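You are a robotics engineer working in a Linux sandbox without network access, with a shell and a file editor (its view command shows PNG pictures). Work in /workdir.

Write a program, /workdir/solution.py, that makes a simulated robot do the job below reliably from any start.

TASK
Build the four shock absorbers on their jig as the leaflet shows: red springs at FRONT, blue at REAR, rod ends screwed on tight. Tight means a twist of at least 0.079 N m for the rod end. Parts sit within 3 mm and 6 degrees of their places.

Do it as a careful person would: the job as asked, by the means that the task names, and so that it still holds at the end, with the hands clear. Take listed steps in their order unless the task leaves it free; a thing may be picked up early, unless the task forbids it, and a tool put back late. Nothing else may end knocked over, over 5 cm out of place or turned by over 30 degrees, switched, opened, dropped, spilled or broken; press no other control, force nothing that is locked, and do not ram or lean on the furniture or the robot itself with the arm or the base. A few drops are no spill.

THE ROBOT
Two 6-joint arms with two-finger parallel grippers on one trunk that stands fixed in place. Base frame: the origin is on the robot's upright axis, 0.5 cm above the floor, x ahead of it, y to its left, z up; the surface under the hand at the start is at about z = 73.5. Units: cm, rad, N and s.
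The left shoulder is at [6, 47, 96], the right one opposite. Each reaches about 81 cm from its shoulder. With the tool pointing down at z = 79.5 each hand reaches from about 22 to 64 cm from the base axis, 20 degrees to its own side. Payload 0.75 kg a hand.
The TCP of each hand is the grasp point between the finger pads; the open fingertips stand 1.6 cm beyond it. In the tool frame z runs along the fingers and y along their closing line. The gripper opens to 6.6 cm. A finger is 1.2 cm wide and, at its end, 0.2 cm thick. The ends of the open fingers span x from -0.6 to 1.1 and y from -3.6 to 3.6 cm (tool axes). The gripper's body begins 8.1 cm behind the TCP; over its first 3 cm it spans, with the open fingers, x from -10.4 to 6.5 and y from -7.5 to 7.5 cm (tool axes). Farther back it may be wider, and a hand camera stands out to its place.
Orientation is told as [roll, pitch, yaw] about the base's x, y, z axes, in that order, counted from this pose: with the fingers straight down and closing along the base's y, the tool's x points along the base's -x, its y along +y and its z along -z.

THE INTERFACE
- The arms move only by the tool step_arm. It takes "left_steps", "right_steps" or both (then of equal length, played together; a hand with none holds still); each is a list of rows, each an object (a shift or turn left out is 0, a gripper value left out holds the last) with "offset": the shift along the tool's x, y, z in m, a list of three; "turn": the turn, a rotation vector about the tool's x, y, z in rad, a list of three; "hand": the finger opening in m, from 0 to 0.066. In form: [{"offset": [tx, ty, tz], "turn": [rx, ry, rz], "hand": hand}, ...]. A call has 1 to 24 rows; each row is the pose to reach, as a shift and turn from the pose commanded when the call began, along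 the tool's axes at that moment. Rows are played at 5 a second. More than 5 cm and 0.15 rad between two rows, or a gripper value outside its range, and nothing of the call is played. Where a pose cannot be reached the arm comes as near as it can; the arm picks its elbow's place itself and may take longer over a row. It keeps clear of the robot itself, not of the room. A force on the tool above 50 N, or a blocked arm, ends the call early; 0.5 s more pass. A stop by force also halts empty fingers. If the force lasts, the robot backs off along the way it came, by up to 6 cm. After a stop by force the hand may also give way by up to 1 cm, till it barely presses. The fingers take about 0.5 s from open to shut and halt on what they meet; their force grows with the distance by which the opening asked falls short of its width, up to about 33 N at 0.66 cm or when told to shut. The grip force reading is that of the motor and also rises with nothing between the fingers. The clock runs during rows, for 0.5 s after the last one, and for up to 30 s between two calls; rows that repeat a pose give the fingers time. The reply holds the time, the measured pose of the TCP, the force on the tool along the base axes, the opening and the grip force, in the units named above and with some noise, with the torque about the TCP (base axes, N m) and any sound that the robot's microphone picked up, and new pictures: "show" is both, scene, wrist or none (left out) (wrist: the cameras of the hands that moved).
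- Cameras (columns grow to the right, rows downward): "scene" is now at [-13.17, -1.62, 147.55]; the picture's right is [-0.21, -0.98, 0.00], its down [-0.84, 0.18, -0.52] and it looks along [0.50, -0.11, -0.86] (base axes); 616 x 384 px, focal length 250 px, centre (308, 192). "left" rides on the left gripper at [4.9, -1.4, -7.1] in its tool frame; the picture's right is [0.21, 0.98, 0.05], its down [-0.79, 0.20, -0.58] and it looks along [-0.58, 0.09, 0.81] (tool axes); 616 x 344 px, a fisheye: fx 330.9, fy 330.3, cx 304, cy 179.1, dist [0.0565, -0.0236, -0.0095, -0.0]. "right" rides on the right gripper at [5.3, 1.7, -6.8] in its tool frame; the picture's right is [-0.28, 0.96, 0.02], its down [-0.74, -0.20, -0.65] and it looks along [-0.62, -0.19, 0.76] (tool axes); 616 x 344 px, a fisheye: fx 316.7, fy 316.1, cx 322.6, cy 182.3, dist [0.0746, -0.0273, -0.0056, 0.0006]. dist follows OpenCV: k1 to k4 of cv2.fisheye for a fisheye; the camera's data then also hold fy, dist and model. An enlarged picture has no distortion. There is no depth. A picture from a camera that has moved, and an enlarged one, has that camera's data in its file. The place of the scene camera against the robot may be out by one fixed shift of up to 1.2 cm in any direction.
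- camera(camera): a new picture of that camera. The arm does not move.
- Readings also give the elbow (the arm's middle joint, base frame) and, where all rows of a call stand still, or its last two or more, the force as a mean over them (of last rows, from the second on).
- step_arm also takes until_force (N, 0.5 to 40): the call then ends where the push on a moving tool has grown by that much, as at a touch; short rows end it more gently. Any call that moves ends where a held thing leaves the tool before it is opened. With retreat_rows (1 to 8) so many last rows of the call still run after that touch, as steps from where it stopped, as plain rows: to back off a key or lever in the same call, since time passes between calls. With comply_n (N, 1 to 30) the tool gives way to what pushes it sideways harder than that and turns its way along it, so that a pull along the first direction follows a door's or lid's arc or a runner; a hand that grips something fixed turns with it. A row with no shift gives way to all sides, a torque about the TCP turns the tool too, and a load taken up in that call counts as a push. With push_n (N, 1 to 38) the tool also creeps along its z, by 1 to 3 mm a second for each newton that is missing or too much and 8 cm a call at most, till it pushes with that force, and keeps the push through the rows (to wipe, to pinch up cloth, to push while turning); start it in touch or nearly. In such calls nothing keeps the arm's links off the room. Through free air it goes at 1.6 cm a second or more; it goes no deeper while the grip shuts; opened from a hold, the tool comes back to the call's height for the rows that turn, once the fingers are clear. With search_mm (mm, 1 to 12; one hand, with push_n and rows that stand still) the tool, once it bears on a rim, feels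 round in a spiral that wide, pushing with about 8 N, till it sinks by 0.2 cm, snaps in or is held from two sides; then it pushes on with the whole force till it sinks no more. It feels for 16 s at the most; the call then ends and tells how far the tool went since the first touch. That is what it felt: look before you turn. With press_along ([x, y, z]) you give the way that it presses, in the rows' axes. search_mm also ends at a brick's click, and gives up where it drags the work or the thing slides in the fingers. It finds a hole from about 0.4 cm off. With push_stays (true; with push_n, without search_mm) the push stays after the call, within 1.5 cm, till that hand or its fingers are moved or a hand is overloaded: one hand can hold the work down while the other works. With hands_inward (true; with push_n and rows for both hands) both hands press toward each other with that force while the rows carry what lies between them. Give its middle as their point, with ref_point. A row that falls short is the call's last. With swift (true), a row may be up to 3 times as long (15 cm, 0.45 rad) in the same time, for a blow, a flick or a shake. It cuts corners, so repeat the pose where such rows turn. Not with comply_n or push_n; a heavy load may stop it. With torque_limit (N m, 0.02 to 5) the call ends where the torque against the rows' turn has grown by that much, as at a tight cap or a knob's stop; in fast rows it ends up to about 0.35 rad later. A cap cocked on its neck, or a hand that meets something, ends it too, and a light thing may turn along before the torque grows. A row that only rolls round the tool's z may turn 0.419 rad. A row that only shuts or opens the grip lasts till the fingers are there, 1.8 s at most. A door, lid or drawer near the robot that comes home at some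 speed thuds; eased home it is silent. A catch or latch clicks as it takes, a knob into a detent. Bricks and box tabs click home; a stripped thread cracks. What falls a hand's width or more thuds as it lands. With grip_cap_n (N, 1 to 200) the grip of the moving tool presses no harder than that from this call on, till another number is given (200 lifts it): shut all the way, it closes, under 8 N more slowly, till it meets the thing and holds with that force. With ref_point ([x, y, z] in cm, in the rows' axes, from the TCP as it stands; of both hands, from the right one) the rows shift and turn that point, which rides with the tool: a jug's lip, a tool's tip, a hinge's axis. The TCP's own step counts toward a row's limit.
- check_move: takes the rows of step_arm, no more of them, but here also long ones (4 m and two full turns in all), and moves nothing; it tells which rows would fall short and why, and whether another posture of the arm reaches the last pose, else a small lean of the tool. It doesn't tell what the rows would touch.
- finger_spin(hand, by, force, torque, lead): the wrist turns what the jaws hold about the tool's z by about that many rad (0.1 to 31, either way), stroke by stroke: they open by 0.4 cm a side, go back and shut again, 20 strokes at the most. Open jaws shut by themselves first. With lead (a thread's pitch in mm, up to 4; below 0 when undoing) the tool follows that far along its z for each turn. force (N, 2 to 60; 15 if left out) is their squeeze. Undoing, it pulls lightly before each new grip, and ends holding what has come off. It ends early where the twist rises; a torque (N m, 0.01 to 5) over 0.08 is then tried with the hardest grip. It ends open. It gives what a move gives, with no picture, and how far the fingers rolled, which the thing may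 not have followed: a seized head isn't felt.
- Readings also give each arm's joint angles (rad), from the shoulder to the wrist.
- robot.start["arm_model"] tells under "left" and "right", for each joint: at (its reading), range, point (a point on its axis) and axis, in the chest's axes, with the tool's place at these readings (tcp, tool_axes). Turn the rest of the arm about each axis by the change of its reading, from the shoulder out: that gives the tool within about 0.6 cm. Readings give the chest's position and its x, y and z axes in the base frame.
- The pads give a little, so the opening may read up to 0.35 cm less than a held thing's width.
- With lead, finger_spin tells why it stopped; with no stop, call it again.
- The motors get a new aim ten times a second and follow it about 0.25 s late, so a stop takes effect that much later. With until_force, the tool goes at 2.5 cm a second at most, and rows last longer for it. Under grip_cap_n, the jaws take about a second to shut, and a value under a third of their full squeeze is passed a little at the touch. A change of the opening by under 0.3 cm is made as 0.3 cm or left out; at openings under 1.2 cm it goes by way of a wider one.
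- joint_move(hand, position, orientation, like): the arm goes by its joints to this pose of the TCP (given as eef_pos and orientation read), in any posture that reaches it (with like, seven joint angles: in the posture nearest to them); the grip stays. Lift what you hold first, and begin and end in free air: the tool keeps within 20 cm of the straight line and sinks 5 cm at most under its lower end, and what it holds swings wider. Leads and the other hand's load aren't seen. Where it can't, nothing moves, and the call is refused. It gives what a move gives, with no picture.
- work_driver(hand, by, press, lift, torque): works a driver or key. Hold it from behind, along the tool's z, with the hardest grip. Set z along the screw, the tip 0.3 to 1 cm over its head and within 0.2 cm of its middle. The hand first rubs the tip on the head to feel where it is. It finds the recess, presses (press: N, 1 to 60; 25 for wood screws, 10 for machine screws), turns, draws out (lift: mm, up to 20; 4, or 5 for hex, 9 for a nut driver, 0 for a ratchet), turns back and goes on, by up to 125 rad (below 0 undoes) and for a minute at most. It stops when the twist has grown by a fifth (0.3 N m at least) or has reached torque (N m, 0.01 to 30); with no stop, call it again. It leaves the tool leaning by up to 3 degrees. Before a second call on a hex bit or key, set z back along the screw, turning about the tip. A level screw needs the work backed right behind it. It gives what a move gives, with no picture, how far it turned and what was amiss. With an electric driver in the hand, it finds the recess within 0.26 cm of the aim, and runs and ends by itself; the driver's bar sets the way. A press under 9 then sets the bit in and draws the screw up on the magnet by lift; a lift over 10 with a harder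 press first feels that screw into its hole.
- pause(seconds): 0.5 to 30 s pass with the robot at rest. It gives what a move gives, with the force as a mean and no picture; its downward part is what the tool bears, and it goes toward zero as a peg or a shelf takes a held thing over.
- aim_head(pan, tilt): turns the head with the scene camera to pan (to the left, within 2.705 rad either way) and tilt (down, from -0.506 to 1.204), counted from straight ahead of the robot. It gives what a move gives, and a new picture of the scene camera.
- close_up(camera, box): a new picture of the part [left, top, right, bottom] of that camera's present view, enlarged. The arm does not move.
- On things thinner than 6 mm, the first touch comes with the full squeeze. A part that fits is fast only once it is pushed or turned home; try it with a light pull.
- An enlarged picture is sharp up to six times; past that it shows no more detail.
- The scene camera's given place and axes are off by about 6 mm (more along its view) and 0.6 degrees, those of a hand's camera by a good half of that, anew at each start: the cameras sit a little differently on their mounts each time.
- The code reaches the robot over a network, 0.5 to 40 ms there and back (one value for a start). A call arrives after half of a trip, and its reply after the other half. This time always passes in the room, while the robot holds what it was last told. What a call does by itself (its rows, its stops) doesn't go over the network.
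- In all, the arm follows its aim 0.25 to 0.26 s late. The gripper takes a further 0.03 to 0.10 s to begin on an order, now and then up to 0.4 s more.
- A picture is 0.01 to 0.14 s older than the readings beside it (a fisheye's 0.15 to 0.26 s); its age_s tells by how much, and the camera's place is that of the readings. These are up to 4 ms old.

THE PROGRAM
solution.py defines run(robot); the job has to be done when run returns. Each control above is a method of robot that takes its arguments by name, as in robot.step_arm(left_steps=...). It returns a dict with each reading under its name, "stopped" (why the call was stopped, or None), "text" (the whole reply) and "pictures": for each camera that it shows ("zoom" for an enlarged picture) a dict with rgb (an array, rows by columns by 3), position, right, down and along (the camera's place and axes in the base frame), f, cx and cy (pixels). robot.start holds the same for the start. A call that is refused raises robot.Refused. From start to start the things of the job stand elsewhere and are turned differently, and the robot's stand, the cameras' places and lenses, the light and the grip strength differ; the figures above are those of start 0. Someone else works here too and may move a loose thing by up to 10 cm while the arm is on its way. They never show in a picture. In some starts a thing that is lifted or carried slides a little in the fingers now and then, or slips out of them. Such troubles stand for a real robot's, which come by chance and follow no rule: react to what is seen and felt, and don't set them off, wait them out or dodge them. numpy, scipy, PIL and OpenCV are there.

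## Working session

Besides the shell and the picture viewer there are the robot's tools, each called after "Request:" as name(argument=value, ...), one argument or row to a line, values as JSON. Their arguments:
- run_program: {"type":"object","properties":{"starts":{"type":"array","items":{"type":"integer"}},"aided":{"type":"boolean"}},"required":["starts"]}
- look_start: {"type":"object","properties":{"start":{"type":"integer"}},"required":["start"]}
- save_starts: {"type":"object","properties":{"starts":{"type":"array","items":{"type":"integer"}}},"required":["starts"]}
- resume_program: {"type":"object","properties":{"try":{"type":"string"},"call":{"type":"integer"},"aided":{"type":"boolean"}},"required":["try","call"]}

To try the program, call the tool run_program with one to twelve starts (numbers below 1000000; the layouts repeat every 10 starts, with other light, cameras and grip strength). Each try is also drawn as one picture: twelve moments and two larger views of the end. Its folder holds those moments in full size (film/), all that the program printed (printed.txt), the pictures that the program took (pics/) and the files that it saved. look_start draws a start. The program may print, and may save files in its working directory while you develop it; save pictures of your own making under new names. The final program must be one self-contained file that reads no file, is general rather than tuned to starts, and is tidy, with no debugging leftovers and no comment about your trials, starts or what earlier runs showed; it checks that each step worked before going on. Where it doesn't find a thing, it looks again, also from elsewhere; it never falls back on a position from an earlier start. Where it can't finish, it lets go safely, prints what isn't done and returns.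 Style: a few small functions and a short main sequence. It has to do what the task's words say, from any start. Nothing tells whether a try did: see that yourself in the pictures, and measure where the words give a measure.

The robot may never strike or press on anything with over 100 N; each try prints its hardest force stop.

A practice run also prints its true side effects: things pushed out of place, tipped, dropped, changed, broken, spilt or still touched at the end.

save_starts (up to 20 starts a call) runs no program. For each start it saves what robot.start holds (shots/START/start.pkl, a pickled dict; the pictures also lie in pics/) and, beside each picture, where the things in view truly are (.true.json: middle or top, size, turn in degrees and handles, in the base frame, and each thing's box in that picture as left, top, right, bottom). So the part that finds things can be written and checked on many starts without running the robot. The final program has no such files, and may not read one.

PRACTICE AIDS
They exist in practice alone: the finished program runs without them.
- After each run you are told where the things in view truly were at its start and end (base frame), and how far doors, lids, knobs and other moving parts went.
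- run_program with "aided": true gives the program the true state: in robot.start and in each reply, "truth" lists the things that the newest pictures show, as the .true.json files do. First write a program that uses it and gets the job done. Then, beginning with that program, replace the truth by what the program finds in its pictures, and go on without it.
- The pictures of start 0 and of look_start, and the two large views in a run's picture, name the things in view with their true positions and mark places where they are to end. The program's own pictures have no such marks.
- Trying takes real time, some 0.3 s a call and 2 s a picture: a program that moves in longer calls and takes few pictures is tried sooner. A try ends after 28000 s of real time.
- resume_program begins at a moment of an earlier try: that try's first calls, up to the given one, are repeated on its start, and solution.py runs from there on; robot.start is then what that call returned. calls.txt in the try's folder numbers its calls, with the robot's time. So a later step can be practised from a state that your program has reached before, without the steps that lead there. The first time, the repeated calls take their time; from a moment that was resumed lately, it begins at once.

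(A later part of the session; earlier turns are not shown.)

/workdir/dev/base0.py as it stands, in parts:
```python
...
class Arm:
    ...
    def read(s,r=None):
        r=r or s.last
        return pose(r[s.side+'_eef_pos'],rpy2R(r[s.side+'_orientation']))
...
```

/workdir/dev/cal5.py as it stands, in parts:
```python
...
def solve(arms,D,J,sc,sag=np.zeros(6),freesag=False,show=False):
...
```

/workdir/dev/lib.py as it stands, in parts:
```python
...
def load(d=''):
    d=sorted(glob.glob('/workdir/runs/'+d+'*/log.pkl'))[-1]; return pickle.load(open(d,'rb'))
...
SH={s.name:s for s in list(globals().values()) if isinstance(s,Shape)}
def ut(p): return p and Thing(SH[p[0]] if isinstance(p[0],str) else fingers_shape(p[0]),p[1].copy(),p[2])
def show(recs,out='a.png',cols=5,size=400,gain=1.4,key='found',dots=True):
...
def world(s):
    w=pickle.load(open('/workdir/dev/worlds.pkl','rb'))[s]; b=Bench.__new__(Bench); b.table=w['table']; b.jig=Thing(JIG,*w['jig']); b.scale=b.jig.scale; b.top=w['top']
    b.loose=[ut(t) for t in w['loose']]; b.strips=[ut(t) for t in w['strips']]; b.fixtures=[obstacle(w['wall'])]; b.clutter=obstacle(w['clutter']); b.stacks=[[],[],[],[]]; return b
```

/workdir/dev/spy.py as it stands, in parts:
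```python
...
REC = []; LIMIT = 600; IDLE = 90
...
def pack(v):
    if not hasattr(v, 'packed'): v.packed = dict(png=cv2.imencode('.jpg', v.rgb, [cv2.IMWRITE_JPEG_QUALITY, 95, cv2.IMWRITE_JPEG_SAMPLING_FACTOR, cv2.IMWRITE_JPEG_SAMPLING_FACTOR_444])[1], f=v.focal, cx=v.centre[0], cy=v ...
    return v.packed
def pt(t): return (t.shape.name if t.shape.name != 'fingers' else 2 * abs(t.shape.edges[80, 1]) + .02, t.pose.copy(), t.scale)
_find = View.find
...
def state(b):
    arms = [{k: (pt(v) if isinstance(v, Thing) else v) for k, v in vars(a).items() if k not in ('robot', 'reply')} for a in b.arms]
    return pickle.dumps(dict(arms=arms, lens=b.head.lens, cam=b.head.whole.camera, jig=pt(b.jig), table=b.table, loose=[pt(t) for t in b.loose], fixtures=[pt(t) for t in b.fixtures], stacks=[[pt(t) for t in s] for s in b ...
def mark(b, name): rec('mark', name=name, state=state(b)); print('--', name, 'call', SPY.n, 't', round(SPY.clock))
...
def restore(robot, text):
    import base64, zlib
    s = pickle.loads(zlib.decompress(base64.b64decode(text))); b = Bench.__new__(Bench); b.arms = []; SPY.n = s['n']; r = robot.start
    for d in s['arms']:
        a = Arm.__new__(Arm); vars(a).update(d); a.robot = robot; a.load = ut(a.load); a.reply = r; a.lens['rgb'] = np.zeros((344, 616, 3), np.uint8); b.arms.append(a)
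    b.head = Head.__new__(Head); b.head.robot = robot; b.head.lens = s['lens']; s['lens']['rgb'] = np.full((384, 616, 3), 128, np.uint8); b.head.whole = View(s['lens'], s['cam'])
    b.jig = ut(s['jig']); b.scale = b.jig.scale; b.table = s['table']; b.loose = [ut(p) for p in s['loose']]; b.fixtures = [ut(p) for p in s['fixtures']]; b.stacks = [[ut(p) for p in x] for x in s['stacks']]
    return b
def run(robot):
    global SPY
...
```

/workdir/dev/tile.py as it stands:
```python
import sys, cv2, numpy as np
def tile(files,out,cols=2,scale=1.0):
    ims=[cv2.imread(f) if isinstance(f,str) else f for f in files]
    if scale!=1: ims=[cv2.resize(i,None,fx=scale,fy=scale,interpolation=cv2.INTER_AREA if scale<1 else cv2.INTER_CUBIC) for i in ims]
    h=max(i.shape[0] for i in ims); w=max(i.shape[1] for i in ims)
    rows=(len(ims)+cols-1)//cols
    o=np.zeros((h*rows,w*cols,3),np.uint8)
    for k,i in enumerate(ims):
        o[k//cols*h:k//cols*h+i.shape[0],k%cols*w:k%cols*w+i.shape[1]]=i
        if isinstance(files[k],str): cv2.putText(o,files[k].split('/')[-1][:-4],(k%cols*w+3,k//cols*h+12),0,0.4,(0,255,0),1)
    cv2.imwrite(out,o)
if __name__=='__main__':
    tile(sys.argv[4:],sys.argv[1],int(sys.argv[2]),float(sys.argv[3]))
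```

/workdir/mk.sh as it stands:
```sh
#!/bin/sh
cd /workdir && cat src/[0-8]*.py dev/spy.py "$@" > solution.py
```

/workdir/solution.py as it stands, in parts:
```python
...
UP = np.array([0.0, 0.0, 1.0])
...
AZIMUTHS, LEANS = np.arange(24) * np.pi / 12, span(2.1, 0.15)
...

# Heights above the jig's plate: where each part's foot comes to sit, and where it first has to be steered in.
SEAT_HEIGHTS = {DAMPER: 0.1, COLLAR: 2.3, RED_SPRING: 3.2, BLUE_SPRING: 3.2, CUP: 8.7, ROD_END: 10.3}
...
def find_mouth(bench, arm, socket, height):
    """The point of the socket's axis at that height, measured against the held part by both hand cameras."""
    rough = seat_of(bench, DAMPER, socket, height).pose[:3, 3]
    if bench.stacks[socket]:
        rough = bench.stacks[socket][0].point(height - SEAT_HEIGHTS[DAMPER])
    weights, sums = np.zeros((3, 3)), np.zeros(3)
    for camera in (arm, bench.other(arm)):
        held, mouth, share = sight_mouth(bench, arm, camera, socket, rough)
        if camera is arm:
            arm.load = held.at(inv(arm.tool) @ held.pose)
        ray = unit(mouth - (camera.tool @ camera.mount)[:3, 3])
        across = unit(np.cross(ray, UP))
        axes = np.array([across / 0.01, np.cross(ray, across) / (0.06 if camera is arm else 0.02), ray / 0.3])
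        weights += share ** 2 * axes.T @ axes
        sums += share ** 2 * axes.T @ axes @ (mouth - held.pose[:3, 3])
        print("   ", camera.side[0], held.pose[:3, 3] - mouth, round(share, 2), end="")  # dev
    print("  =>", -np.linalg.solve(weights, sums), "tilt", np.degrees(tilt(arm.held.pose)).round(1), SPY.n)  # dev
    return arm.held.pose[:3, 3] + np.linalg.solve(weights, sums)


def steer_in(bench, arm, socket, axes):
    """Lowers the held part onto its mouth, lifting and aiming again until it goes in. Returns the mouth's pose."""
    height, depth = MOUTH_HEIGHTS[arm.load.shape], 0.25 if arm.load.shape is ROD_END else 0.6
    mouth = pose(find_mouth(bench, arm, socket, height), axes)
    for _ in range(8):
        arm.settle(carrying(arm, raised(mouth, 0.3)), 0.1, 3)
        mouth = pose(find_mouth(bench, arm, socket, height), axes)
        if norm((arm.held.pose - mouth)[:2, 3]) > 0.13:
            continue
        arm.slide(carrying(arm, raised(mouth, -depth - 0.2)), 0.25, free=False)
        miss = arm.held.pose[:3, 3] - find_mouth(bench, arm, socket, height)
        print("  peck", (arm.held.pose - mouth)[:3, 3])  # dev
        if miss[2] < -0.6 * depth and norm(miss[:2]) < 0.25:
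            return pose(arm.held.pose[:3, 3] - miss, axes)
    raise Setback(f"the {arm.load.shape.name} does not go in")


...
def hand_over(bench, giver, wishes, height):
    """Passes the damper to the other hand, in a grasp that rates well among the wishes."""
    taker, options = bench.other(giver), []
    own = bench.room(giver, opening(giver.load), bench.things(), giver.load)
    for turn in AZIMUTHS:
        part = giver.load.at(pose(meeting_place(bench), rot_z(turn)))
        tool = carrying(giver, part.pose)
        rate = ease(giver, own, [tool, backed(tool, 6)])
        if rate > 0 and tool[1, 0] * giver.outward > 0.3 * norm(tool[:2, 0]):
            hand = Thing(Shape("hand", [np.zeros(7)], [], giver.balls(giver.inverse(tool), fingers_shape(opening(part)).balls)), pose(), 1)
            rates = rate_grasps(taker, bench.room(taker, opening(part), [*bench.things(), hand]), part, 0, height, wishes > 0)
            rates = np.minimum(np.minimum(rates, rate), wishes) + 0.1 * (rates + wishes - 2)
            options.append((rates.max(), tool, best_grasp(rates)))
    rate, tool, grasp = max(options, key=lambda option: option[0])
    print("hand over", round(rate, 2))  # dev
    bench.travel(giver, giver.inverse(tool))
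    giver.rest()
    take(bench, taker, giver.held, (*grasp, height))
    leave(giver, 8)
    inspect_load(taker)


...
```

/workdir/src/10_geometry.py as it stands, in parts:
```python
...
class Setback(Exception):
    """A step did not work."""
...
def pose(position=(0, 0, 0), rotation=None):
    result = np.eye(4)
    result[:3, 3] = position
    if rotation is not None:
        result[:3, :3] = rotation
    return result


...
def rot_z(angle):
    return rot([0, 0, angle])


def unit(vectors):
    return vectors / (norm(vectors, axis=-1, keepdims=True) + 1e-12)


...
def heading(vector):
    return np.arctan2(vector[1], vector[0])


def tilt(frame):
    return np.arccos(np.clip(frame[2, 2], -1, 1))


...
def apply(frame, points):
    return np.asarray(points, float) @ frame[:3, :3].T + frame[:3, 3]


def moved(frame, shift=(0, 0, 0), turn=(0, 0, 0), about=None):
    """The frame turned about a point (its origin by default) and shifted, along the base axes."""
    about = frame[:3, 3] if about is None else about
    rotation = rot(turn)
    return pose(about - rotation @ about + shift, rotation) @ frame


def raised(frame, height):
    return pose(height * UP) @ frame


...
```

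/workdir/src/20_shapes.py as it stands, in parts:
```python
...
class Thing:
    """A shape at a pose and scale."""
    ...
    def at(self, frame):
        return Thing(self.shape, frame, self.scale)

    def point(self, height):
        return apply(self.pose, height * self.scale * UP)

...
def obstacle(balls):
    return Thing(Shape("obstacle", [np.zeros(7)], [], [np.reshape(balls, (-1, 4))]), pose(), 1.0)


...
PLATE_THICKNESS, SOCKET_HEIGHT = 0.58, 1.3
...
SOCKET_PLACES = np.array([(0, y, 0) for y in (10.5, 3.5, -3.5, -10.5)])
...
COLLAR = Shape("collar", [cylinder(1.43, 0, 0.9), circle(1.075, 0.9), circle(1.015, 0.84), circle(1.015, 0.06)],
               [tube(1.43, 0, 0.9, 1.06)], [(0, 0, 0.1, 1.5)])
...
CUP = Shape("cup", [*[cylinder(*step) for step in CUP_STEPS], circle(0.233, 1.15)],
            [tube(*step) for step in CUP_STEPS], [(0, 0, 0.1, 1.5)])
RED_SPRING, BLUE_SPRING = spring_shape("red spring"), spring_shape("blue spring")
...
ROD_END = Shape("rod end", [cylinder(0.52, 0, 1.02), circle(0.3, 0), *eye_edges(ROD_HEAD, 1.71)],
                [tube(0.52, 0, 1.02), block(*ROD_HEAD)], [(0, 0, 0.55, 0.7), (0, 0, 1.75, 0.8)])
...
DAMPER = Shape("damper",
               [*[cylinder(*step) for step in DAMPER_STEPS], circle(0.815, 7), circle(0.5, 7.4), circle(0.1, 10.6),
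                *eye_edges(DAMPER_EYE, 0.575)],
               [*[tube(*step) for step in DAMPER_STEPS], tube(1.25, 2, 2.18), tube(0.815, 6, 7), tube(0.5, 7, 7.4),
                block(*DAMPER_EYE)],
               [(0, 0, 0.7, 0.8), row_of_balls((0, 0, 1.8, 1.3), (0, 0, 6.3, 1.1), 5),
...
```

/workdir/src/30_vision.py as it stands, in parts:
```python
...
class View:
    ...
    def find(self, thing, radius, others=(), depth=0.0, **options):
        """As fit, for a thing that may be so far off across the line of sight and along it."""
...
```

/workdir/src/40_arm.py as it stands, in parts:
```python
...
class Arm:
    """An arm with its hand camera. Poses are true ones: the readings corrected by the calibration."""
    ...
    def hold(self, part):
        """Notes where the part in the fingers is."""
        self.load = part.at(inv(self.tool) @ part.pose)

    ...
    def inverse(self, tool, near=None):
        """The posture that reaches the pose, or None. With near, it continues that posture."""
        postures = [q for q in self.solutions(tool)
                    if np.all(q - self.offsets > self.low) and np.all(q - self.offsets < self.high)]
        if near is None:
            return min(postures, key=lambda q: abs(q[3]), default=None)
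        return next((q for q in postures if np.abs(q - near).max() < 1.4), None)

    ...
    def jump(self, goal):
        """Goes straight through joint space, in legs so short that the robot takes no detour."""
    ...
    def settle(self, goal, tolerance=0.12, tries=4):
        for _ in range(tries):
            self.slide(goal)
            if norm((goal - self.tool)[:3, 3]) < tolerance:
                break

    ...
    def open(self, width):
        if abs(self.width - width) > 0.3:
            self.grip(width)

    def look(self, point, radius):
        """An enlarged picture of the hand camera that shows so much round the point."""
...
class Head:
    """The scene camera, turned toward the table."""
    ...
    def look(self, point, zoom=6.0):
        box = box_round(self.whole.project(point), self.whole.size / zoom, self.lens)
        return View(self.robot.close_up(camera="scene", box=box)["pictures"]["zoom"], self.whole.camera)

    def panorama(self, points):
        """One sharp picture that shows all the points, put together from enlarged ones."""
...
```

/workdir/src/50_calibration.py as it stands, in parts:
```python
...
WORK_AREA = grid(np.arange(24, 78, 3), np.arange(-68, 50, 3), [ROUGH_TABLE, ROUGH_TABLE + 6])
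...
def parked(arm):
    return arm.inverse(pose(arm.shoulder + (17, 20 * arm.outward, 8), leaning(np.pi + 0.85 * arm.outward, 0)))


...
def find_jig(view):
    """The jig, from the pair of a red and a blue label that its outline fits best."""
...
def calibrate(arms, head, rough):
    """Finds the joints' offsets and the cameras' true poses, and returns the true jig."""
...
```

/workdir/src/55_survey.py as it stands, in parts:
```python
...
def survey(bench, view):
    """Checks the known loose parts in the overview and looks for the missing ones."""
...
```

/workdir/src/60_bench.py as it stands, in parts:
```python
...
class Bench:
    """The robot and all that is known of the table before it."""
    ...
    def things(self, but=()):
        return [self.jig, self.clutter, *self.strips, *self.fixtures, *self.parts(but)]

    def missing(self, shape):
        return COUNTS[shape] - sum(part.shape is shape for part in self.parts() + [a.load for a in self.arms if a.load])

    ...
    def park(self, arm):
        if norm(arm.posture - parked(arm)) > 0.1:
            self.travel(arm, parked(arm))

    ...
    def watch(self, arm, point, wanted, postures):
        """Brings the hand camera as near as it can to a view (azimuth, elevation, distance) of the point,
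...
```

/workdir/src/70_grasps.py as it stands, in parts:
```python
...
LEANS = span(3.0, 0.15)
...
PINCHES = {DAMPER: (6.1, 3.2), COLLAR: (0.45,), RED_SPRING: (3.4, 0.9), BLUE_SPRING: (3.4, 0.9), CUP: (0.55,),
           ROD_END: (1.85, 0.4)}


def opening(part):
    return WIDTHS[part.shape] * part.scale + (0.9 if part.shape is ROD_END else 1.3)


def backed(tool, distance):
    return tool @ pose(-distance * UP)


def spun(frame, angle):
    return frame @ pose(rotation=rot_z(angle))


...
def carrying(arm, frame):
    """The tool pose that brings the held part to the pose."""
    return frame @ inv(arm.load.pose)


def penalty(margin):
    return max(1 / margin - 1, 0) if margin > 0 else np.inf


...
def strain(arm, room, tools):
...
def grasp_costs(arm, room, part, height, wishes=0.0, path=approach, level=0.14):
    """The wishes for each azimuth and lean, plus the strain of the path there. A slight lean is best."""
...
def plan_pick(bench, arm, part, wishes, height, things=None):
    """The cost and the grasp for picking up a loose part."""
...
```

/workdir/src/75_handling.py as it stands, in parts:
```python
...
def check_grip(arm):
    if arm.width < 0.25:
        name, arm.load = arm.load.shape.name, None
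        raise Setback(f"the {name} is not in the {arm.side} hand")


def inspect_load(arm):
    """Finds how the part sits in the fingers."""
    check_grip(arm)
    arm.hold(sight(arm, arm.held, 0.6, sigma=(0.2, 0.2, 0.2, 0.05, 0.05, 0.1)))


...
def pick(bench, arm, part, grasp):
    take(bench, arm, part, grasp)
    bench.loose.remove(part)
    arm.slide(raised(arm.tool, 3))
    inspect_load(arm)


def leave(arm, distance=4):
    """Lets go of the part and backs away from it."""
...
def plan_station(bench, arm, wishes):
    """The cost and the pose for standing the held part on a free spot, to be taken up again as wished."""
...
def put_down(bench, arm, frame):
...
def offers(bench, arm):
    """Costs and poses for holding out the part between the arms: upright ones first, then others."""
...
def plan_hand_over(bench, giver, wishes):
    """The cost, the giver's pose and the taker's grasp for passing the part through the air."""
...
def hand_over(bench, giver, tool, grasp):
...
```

```bash
cd /workdir && python3 - <<'EOF'
import re
p='src/70_grasps.py'; s=open(p).read()
s=s.replace('''           ROD_END: (1.85, 0.4)}
''','''           ROD_END: (1.85, 0.4)}
WORST = 3.0
''')
s=s.replace('''def penalty(margin):
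    return max(1 / margin - 1, 0) if margin > 0 else np.inf
''','''def least(options):
    """The option that begins with the least cost."""
    return min(options, key=lambda option: option[0])


def penalty(margin):
    return max(1 / margin - 1, 0) if margin > 0.1 else np.inf
''')
s=s.rstrip('\n')+'''


def plan_fetch(bench, parts, wishes):
    """The cost, the arm, the part and the grasp of the best pick. Wishes are costs by arm and height."""
    options = [(np.inf, None, None, None)]
    for ((arm, height), wish), part in itertools.product(wishes.items(), parts):
        cost, grasp = plan_pick(bench, arm, part, np.where(wish < least(options)[0], wish, np.inf), height)
        options.append((cost, arm, part, grasp))
    return least(options)


'''
open(p,'w').write(s)
EOF
cat > src/78_fitting.py <<'EOF'
# ---------------------------------------------------------------- fitting parts

# Heights above the jig's plate: where each part's foot comes to sit, and where it has to be steered in.
ROD_TIP = 10.7
SEAT_HEIGHTS = {DAMPER: 0.1, COLLAR: 2.3, RED_SPRING: 3.2, BLUE_SPRING: 3.2, CUP: 8.7, ROD_END: 9.9}
MOUTH_HEIGHTS = {DAMPER: SOCKET_HEIGHT, COLLAR: 7.1, RED_SPRING: 7.1, BLUE_SPRING: 7.1, CUP: ROD_TIP, ROD_END: ROD_TIP}
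# How far a part may be left to slide down the damper by itself.
SLIDES = dict.fromkeys(COUNTS, (0,)) | {COLLAR: (0.6, 3.2), RED_SPRING: (0, 1.5), BLUE_SPRING: (0, 1.5)}
STROKE_STEPS = 5


def seat_of(bench, shape, socket, height=None):
    place = SOCKET_PLACES[socket] + (SEAT_HEIGHTS[shape] if height is None else height) * UP
    return Thing(shape, bench.jig.pose @ pose(place * bench.scale, rot_z(np.pi / 2)), bench.scale)


def way_down(part, slide):
    """A function that gives the poses on the way to a tool pose at the seat, from the last to the first."""
    top = (SOCKET_HEIGHT if part.shape is DAMPER else ROD_TIP) + 1.5
    rises = (np.array([MOUTH_HEIGHTS[part.shape], top]) - SEAT_HEIGHTS[part.shape]) * part.scale
    return lambda tool: [raised(tool, slide), backed(raised(tool, slide), 4), *(raised(tool, rise) for rise in rises)]


def over_stroke(costs):
    """The worst of the costs over the azimuths that a clockwise stroke passes."""
    return np.max([np.roll(costs, step, 0) for step in range(STROKE_STEPS + 1)], axis=0)


def seat_wishes(bench, shape, socket):
    """By arm and height, the cost of fitting a part to the socket in each grasp."""
    seat, wishes = seat_of(bench, shape, socket), {}
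    for arm, height in itertools.product(bench.arms, PINCHES[shape]):
        room = bench.room(arm, opening(seat), bench.things())
        costs = np.min([grasp_costs(arm, room, seat, height, 0.2 * slide, way_down(seat, slide))
                        for slide in SLIDES[shape]], axis=0)
        if shape is ROD_END:
            costs = over_stroke(costs) + (0 if height > 1 else np.inf)
        wishes[arm, height] = np.minimum(costs, np.roll(costs, 12, 0)) if shape is DAMPER else costs.min(0)
    return wishes


def plan_fit(bench, arm, socket):
    """The cost, the pose at the seat and the slide for fitting the held part."""
    shape = arm.load.shape
    seat, room = seat_of(bench, shape, socket), bench.room(arm, opening(arm.load), bench.things())
    frames, options = [spun(seat.pose, turn) for turn in ((0, np.pi) if shape is DAMPER else AZIMUTHS)], []
    for slide in SLIDES[shape]:
        costs = np.array([strain(arm, room, way_down(seat, slide)(carrying(arm, frame))) for frame in frames])
        costs = over_stroke(costs) if shape is ROD_END else costs
        costs += sum(0.01 * np.roll(np.minimum(costs, WORST), step) for step in range(-4, 5))
        options += [(cost + 0.2 * slide, frame, slide) for cost, frame in zip(costs, frames)]
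    return least(options)


def sight_mouth(bench, arm, camera, socket, mouth):
    """The held part, the mouth that it is to enter and how well they show, as one of the hand cameras sees them."""
    held, stack = arm.held, bench.stacks[socket]
    view = camera.look((mouth + held.point(min(held.shape.height, 4))) / 2, 3.6 if stack else 5)
    hands = [arm.fingers, camera.fingers]
    held, share = view.find(held, 0.3 if camera is arm else 0.8, hands + stack, sigma=(0.2, 0.2, 0.2, 0.03, 0.03, 0.05))
    shift = held.middle - arm.held.middle
    around = [thing.at(moved(thing.pose, shift)) for thing in stack or [bench.jig]]
    top, top_share = view.find(around[-1], 0.6, [*hands, held, *around[:-1]], sigma=[0.2] * 3 + [0.004] * 3, centre=mouth)
    change = top.pose @ inv(around[-1].pose)
    if len(stack) > 1:
        damper = around[0].at(change @ around[0].pose)
        damper, _ = view.find(damper, 0.15, [*hands, held, top], sigma=(0.1, 0.1, 0.02, 0.001, 0.001, 0.001), centre=mouth)
        change = damper.pose @ inv(around[0].pose)
    return held, apply(change, mouth + shift), min(share, top_share)


def find_mouth(bench, arm, socket, height):
    """The point of the socket's axis at that height, measured against the held part by both hand cameras."""
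    check_grip(arm)
    damper = (bench.stacks[socket] or [seat_of(bench, DAMPER, socket)])[0]
    rough = damper.point(height - SEAT_HEIGHTS[DAMPER])
    weights, sums = np.eye(3) / 0.3 ** 2, (rough - arm.held.pose[:3, 3]) / 0.3 ** 2
    for camera in (arm, bench.other(arm)):
        held, mouth, share = sight_mouth(bench, arm, camera, socket, rough)
        print("   ", camera.side[0], held.pose[:3, 3] - mouth, round(share, 2), np.degrees(held.pose[:2, 2]).round(), end="")  # dev
        if share > 0.3:
            ray = unit(mouth - camera.camera[:3, 3])
            across = unit(np.cross(ray, UP))
            axes = share * np.array([across / 0.01, np.cross(ray, across) / (0.06 if camera is arm else 0.02)])
            weights += axes.T @ axes
            sums += axes.T @ axes @ (mouth - held.pose[:3, 3])
            lean = (held.pose - arm.held.pose)[:3, 2] @ across
            arm.hold(held if camera is arm else held.at(moved(arm.held.pose, turn=lean * np.cross(UP, across))))
    print("  =>", -np.linalg.solve(weights, sums), "tilt", np.degrees(tilt(arm.held.pose)).round(1), SPY.n)  # dev
    return arm.held.pose[:3, 3] + np.linalg.solve(weights, sums)


def steer_in(bench, arm, socket, axes):
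    """Lowers the held part onto its mouth, lifting and aiming again until it goes in. Returns the mouth's pose."""
    height, depth = MOUTH_HEIGHTS[arm.load.shape], 0.25 if arm.load.shape is ROD_END else 0.6
    mouth = pose(find_mouth(bench, arm, socket, height), axes)
    for _ in range(10):
        arm.settle(carrying(arm, raised(mouth, 0.3)), 0.1, 3)
        mouth = pose(find_mouth(bench, arm, socket, height), axes)
        if norm((arm.held.pose - mouth)[:2, 3]) > 0.13:
            continue
        arm.slide(carrying(arm, raised(mouth, -depth - 0.2)), 0.25, free=False)
        miss = arm.held.pose[:3, 3] - find_mouth(bench, arm, socket, height)
        print("  peck", (arm.held.pose - mouth)[:3, 3])  # dev
        if miss[2] < -0.6 * depth and norm(miss[:2]) < 0.25:
            return pose(arm.held.pose[:3, 3] - miss, axes)
    raise Setback(f"the {arm.load.shape.name} does not go in")


def bring(bench, arm, socket, seat):
    """Brings the held part over the socket and steers it in, with the other hand's camera watching from the side."""
    part, other = arm.load, bench.other(arm)
    path = way_down(part, 0)(carrying(arm, seat))
    mouth = (path[-2] @ part.pose)[:3, 3]
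    bench.go(arm, raised(path[-1], 1))
    side = path[0][:3, 1] * np.sign(path[0][:3, 1] @ (other.shoulder - mouth))
    postures = [q for q in (arm.inverse(tool, arm.posture) for tool in path[-2:] + path[:2]) if q is not None]
    bench.watch(other, mouth, (heading(side), 0.3 if part.shape is DAMPER else 0.15, 22), postures + [arm.posture])
    inspect_load(arm)
    arm.slide(way_down(part, 0)(carrying(arm, seat))[-1])
    if SOCKET_HEIGHT < MOUTH_HEIGHTS[part.shape] < ROD_TIP:
        tip = pose(find_mouth(bench, arm, socket, ROD_TIP), seat[:3, :3])
        arm.slide(carrying(arm, raised(tip, 0.5)))
        arm.slide(carrying(arm, raised(tip, -2.6)))
    return steer_in(bench, arm, socket, seat[:3, :3])


def seat_miss(bench, camera, socket, shape):
    """How far the part is from its seat, as the camera sees it against what it sits on."""
    stack, part = bench.stacks[socket], seat_of(bench, shape, socket)
    base, hands = (stack or [bench.jig])[0], [arm.fingers for arm in bench.arms]
    view = camera.look(seat_of(bench, DAMPER, socket).middle, 7)
    seen, _ = view.find(base, 0.8, [*hands, *stack[1:], part], sigma=[0.3] * 3 + [0.005] * 3, centre=part.middle)
    part, *stack = (thing.at(seen.pose @ inv(base.pose) @ thing.pose) for thing in (part, *stack))
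    found, share = view.find(part, 0.6, [*hands, seen, *stack], sigma=[0.1] * 3 + [0.02] * 3)
    print("seat", shape.name, socket, found.middle - part.middle, round(share, 2), SPY.n)  # dev
    return found.middle - part.middle if share > 0.3 else np.full(3, np.inf)


def fit(bench, arm, socket, seat, slide):
    """Lowers the held part into its place and lets go of it."""
    shape = arm.load.shape
    mouth = bring(bench, arm, socket, seat)
    goal = carrying(arm, raised(mouth, (SEAT_HEIGHTS[shape] - MOUTH_HEIGHTS[shape]) * bench.scale + slide - 0.2))
    arm.slide(goal, 0.5, free=False)
    print("  down", slide, (arm.tool - goal)[:3, 3])  # dev
    leave(arm)
    seat_miss(bench, bench.other(arm), socket, shape)
    bench.stacks[socket].append(seat_of(bench, shape, socket))


EOF
cat > src/80_job.py <<'EOF'
# ---------------------------------------------------------------- the job

def overview(bench):
    """Looks over the table with the arms out of the way."""
    for arm in bench.arms:
        bench.park(arm)
    survey(bench, bench.head.panorama(WORK_AREA))


def set_up(robot):
    arms = [Arm(robot, side) for side in ("left", "right")]
    for arm in arms:
        arm.jump(parked(arm))
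    head = Head(robot)
    return Bench(arms, head, calibrate(arms, head, find_jig(head.panorama(WORK_AREA))))


def fetch(bench, shape, wishes):
    """Picks up a part as wished, or else in any grasp that lets it be passed on. Returns the arm."""
    parts = [part for part in bench.loose if part.shape is shape]
    handy = np.where((LEANS > -0.9) & (LEANS < 1.2), 0, 2) + (np.abs(LEANS - 0.9) if shape is DAMPER else 0)
    options = [plan_fetch(bench, parts, dict.fromkeys(wishes, handy + WORST + min(w.min() for w in wishes.values())))]
    if shape is not DAMPER:
        options.append(plan_fetch(bench, parts, wishes))
    cost, arm, part, grasp = least(options)
    print("fetch", shape.name, np.array([o[0] for o in options]), np.array([w.min() for w in wishes.values()]))  # dev
    if arm is None:
        raise Setback(f"no {shape.name} can be picked up")
    pick(bench, arm, part, grasp)
    if shape is DAMPER:
        read_eye(bench, arm)
    return arm


def get_ready(bench, shape, socket):
    """Gets a part into a hand in such a way that it can be fitted. Returns the arm and the plan."""
    wishes = seat_wishes(bench, shape, socket)
    enough = min(wish.min() for wish in wishes.values()) + 1
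    for passes in range(6):
        arm = next((arm for arm in bench.arms if arm.load), None) or fetch(bench, shape, wishes)
        cost, *plan = plan_fit(bench, arm, socket)
        print("  plan", arm.side, socket, round(cost, 2), round(enough, 2))  # dev
        if cost < enough + WORST * (shape is not DAMPER) + passes:
            return arm, plan
        cost, frame = (np.inf, None) if shape is DAMPER else plan_station(bench, arm, wishes)
        if cost < enough + 2 * WORST:
            put_down(bench, arm, frame)
            continue
        onward = {key: np.minimum(wish, enough + WORST + np.abs(LEANS - 1.1)) for key, wish in wishes.items()}
        cost, tool, grasp = plan_hand_over(bench, arm, onward)
        print("  hand over", round(cost, 2))  # dev
        if tool is None:
            break
        hand_over(bench, arm, tool, grasp)
    raise Setback(f"no hand gets hold of the {shape.name} so that it can be fitted")


EOF
python3 - <<'EOF'
p='/workdir/dev/spy.py'; s=open(p).read()
s=s.replace("def pt(t): return (t.shape.name if t.shape.name != 'fingers' else 2 * abs(t.shape.edges[80, 1]) + .02, t.pose.copy(), t.scale)",
"def pt(t): return (t.shape.balls if t.shape.name == 'obstacle' else t.shape.name if t.shape.name != 'fingers' else 2 * abs(t.shape.edges[80, 1]) + .02, t.pose.copy(), t.scale)")
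s=s.replace("stacks=[[pt(t) for t in s] for s in b.stacks], n=SPY.n))","stacks=[[pt(t) for t in s] for s in b.stacks], n=SPY.n, top=b.top, clutter=pt(b.clutter), strips=[pt(t) for t in b.strips]))")
s=s.replace("def ut(p): return p and Thing(","def ut(p): return obstacle(p[0]) if p and isinstance(p[0], np.ndarray) else p and Thing(")
s=s.replace("for x in s['stacks']]\n","for x in s['stacks']]\n    b.top = s['top']; b.clutter = ut(s['clutter']); b.strips = [ut(p) for p in s['strips']]\n")
open(p,'w').write(s)
EOF
cat > dev/sim.py <<'EOF'
# offline kinematic run of the planner: sim.py layout...
from lib import *
import traceback
class S: n=0; clock=0
SPY=S()
def rec(*a,**k): pass
class Fake:
    class Refused(Exception): pass
    def __init__(s,k): s.start=pickle.load(open('/workdir/shots/%d/start.pkl'%k,'rb'))
def mj(s,q,h=0): SPY.clock+=1+1.5*np.abs(q-s.posture).max(); s.reading=q-s.offsets
def fo(s,tools,free=True,**o):
    for t in tools:
        q=s.inverse(t,s.posture)
        if q is None: raise Setback('cannot reach')
        s.reading=q-s.offsets
    SPY.clock+=.2*len(tools)+.9
def gr(s,w,**o): s.width=w or 1.5; SPY.clock+=1.2
Arm.move_joints=mj; Arm.follow=fo; Arm.grip=gr; Arm.rest=lambda s:None
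def sight(arm,thing,*a,**k): return thing
def seat_miss(*a): return np.zeros(3)
def find_mouth(b,arm,socket,h): return seat_of(b,DAMPER,socket,h).pose[:3,3]
rng=np.random.default_rng(0)
def read_eye(bench,arm):
    bench.go(arm, least(next(offers(bench, arm)))[1]); other=bench.other(arm)
    bench.watch(other, arm.held.point(1), (heading(other.shoulder - arm.held.middle), 0.0, 21), [arm.posture])
    arm.load=arm.load.at(spun(arm.load.pose,rng.uniform(0,7)))
def bench_of(s):
    b=world(s); b.fixtures.append(ROBOT_DECK); r=Fake(20+s); b.arms=[Arm(r,k) for k in ('left','right')]
    for a in b.arms: a.offsets=rng.normal(size=6)*[.005,.004,.004,.05,.05,.05]; a.reading=parked(a)-a.offsets
    return b
if __name__=='__main__':
  for s in map(int,sys.argv[1:]):
    b=bench_of(s); t0=time.time(); SPY.clock=0; print('=====',s)
    try:
        for shapes in ([DAMPER]*4,[COLLAR]*4,[RED_SPRING]*2+[BLUE_SPRING]*2,[CUP]*4,[ROD_END]*4):
            for k in (1,2,0,3):
                arm,plan=get_ready(b,shapes[k],k); fit(b,arm,k,*plan); print('## done',shapes[k].name,k,round(SPY.clock),'cpu',round(time.time()-t0))
            for a in b.arms: b.park(a)
    except Exception: print(traceback.format_exc()[-600:])
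EOF
cd dev && timeout 500 python3 sim.py 5 2>&1 | cut -c1-110 | grep -v '  down'
```

```text
===== 5
fetch damper [3.328] [0.12  0.377 0.03  0.03 ]
75_handling.py", line 42, in pick
    take(bench, arm, part, grasp)
    ~~~~^^^^^^^^^^^^^^^^^^^^^^^^^
  File "/workdir/src/75_handling.py", line 30, in take
    part = sight(arm, part, 1.5, others, depth=1)
  File "/workdir/src/75_handling.py", line 5, in sight
    view = arm.look(thing.middle, max(0.45 * thing.shape.height, 1.6) * thing.scale + radius + 0.4)
  File "/workdir/src/40_arm.py", line 197, in look
    reply = self.robot.close_up(camera=self.side, box=box_round(pixel, (size, size), self.lens))
            ^^^^^^^^^^^^^^^^^^^
AttributeError: 'Fake' object has no attribute 'close_up'
```

```bash
cd /workdir/dev && sed -i 's/^from lib import \*/exec(open("\/workdir\/dev\/lib.py").read())/' sim.py && timeout 500 python3 sim.py 5 2>&1 | cut -c1-90 | grep -v '  down\|peck'
```

```text
===== 5
fetch damper [3.328] [0.12  0.377 0.03  0.03 ]
take left damper [45. 52.] 6.1 [43.545 20.016 79.319] off [0. 0. 0.] miss [-0. -0.  0.] 1.
  plan left 1 1.12 1.03
  hand over 2.53
take right damper [300.  69.] 3.2 [35.293 -2.929 88.459] off [0. 0. 0.] miss [0. 0. 0.] 1.
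  plan right 1 2.15 1.03
  hand over 2.9
take left damper [45. 34.] 6.1 [34.  -2.  91.7] off [0. 0. 0.] miss [0. 0. 0.] 1.5 0
  plan left 1 0.12 1.03
## done damper 1 88 cpu 8
fetch damper [3.328] [2.318   inf 0.03  0.03 ]
take left damper [30. 52.] 6.1 [37.485 18.025 79.319] off [0. 0. 0.] miss [0. 0. 0.] 1.5 0
  plan left 2 inf 1.03
  hand over 2.52
take right damper [135.  69.] 3.2 [33.674 -3.558 88.46 ] off [0. 0. 0.] miss [0. 0. 0.] 1.
  plan right 2 2.16 1.03
  hand over 4.49
take left damper [315.  60.] 6.1 [34.  -2.  91.7] off [0. 0. 0.] miss [ 0. -0.  0.] 1.5 0
  plan left 2 inf 1.03
  hand over 4.18
take right damper [75. 69.] 3.2 [33.574 -3.486 88.402] off [0. 0. 0.] miss [ 0. -0.  0.] 1
  plan right 2 3.09 1.03
  watch [ 0.6  0.  32. ]
## done damper 2 202 cpu 21
fetch damper [3.328] [0.03  0.03  0.413 1.372]
take left damper [60. 52.] 6.1 [45.556 13.956 79.319] off [0. 0. 0.] miss [-0.  0.  0.] 1.
  plan left 0 inf 1.03
  hand over 4.31
take right damper [ 0. 77.] 3.2 [35.293 -2.929 88.46 ] off [0. 0. 0.] miss [0. 0. 0.] 1.5 
  plan right 0 inf 1.03
  hand over 0.1
take left damper [180.  26.] 6.1 [34.  -2.  91.7] off [0. 0. 0.] miss [-0.  0.  0.] 1.5 0
  plan left 0 0.15 1.03
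  narrow way right 0.59 0
## done damper 0 299 cpu 27
fetch damper [3.328] [ inf  inf 0.03 0.03]
take left damper [45. 52.] 6.1 [39.49  11.962 79.319] off [0. 0. 0.] miss [0. 0. 0.] 1.5 0
  plan left 3 inf 1.03
  hand over 2.42
take right damper [90. 69.] 3.2 [32.851 -3.102 88.46 ] off [0. 0. 0.] miss [0. 0. 0.] 1.5 
  plan right 3 2.16 1.03
  hand over 4.49
take left damper [270.  60.] 6.1 [34.  -2.  91.7] off [0. 0. 0.] miss [0. 0. 0.] 1.5 0
  plan left 3 inf 1.03
  hand over 3.23
take right damper [150.  69.] 3.2 [34.632 -3.411 88.402] off [0. 0. 0.] miss [-0. -0.  0.]
  plan right 3 2.02 1.03
## done damper 3 412 cpu 41
fetch collar [3.267 0.304] [0.766 0.24 ]
take right collar [330.  26.] 0.45 [ 25.724 -31.698  73.851] off [0. 0. 0.] miss [0. 0. 0.
  plan right 1 0.45 1.24
## done collar 1 464 cpu 42
fetch collar [3.181 0.181] [2.61 0.15]
take right collar [240.  26.] 0.45 [ 61.339 -31.971  73.851] off [0. 0. 0.] miss [-0.  0. 
  plan right 2 0.26 1.15
## done collar 2 498 cpu 44
fetch collar [3.181 1.245] [0.15  0.982]
take right collar [255.  43.] 0.45 [ 59.18  -22.411  73.85 ] off [0. 0. 0.] miss [-0.  0. 
  plan right 0 0.97 1.15
## done collar 0 543 cpu 45
fetch collar [5.136 2.479] [ inf 0.15]
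take right collar [225.  26.] 0.45 [ 61.663 -13.184  73.85 ] off [0. 0. 0.] miss [-0. -0. 
  plan right 3 0.13 1.15
## done collar 3 577 cpu 47
fetch red spring [3.058 0.261] [0.143 0.539 0.03  0.12 ]
take left red spring [225.  34.] 3.4 [52.383 29.635 76.326] off [0. 0. 0.] miss [ 0.  0. -
  plan left 1 0.18 1.03
## done red spring 1 622 cpu 49
fetch blue spring [3.06  2.022] [1.632 6.224 0.03  0.03 ]
take left blue spring [195.  60.] 3.4 [51.14  18.384 76.326] off [0. 0. 0.] miss [ 0. -0. 
  plan left 2 1.49 1.03
## done blue spring 2 653 cpu 51
fetch red spring [3.059 0.059] [0.03  0.03  0.512 1.824]
take left red spring [180.  26.] 3.4 [59.714 19.444 76.326] off [0. 0. 0.] miss [-0.  0.  
  plan left 0 0.04 1.03
## done red spring 0 684 cpu 52
fetch blue spring [inf inf] [ inf  inf 0.03 0.03]
r/dev/sim.py", line 37, in <module>
    arm,plan=get_ready(b,shapes[k],k); fit(b,arm,k,*plan); print('## done',shapes[k].name,
             ~~~~~~~~~^^^^^^^^^^^^^^^
  File "/workdir/src/80_job.py", line 40, in get_ready
    arm = next((arm for arm in bench.arms if arm.load), None) or fetch(bench, shape, wishe
                                                                 ~~~~~^^^^^^^^^^^^^^^^^^^^
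  File "/workdir/src/80_job.py", line 28, in fetch
    raise Setback(f"no {shape.name} can be picked up")
Setback: no blue spring can be picked up
```

```bash
cd /workdir && cat > dev/exp.py <<'EOF'
def shot(tag,cam,point,r,**kw):
    v=cam.look(point,r); rec(tag,view=pack(v),point=point,side=getattr(cam,'side','scene'),**kw); return v
EOF
cat > dev/m4.py <<'EOF'
LIMIT=900
def main(robot):
    b=set_up(robot); overview(b); k=3; REC.clear(); print([b.missing(s) for s in COUNTS]); mark(b,'calibrated')
    for shape in (DAMPER,COLLAR,BLUE_SPRING,CUP):
        arm,plan=get_ready(b,shape,k); mark(b,'ready '+shape.name); fit(b,arm,k,*plan); mark(b,shape.name)
    b.loose=[t for t in b.loose if t.shape is not ROD_END or tilt(t.pose)<.2]
    arm,plan=get_ready(b,ROD_END,k); mark(b,'ready rod end'); bring(b,arm,k,plan[0]); mark(b,'brought')
EOF
./mk.sh dev/exp.py dev/m4.py
```

```text
(no output)
```

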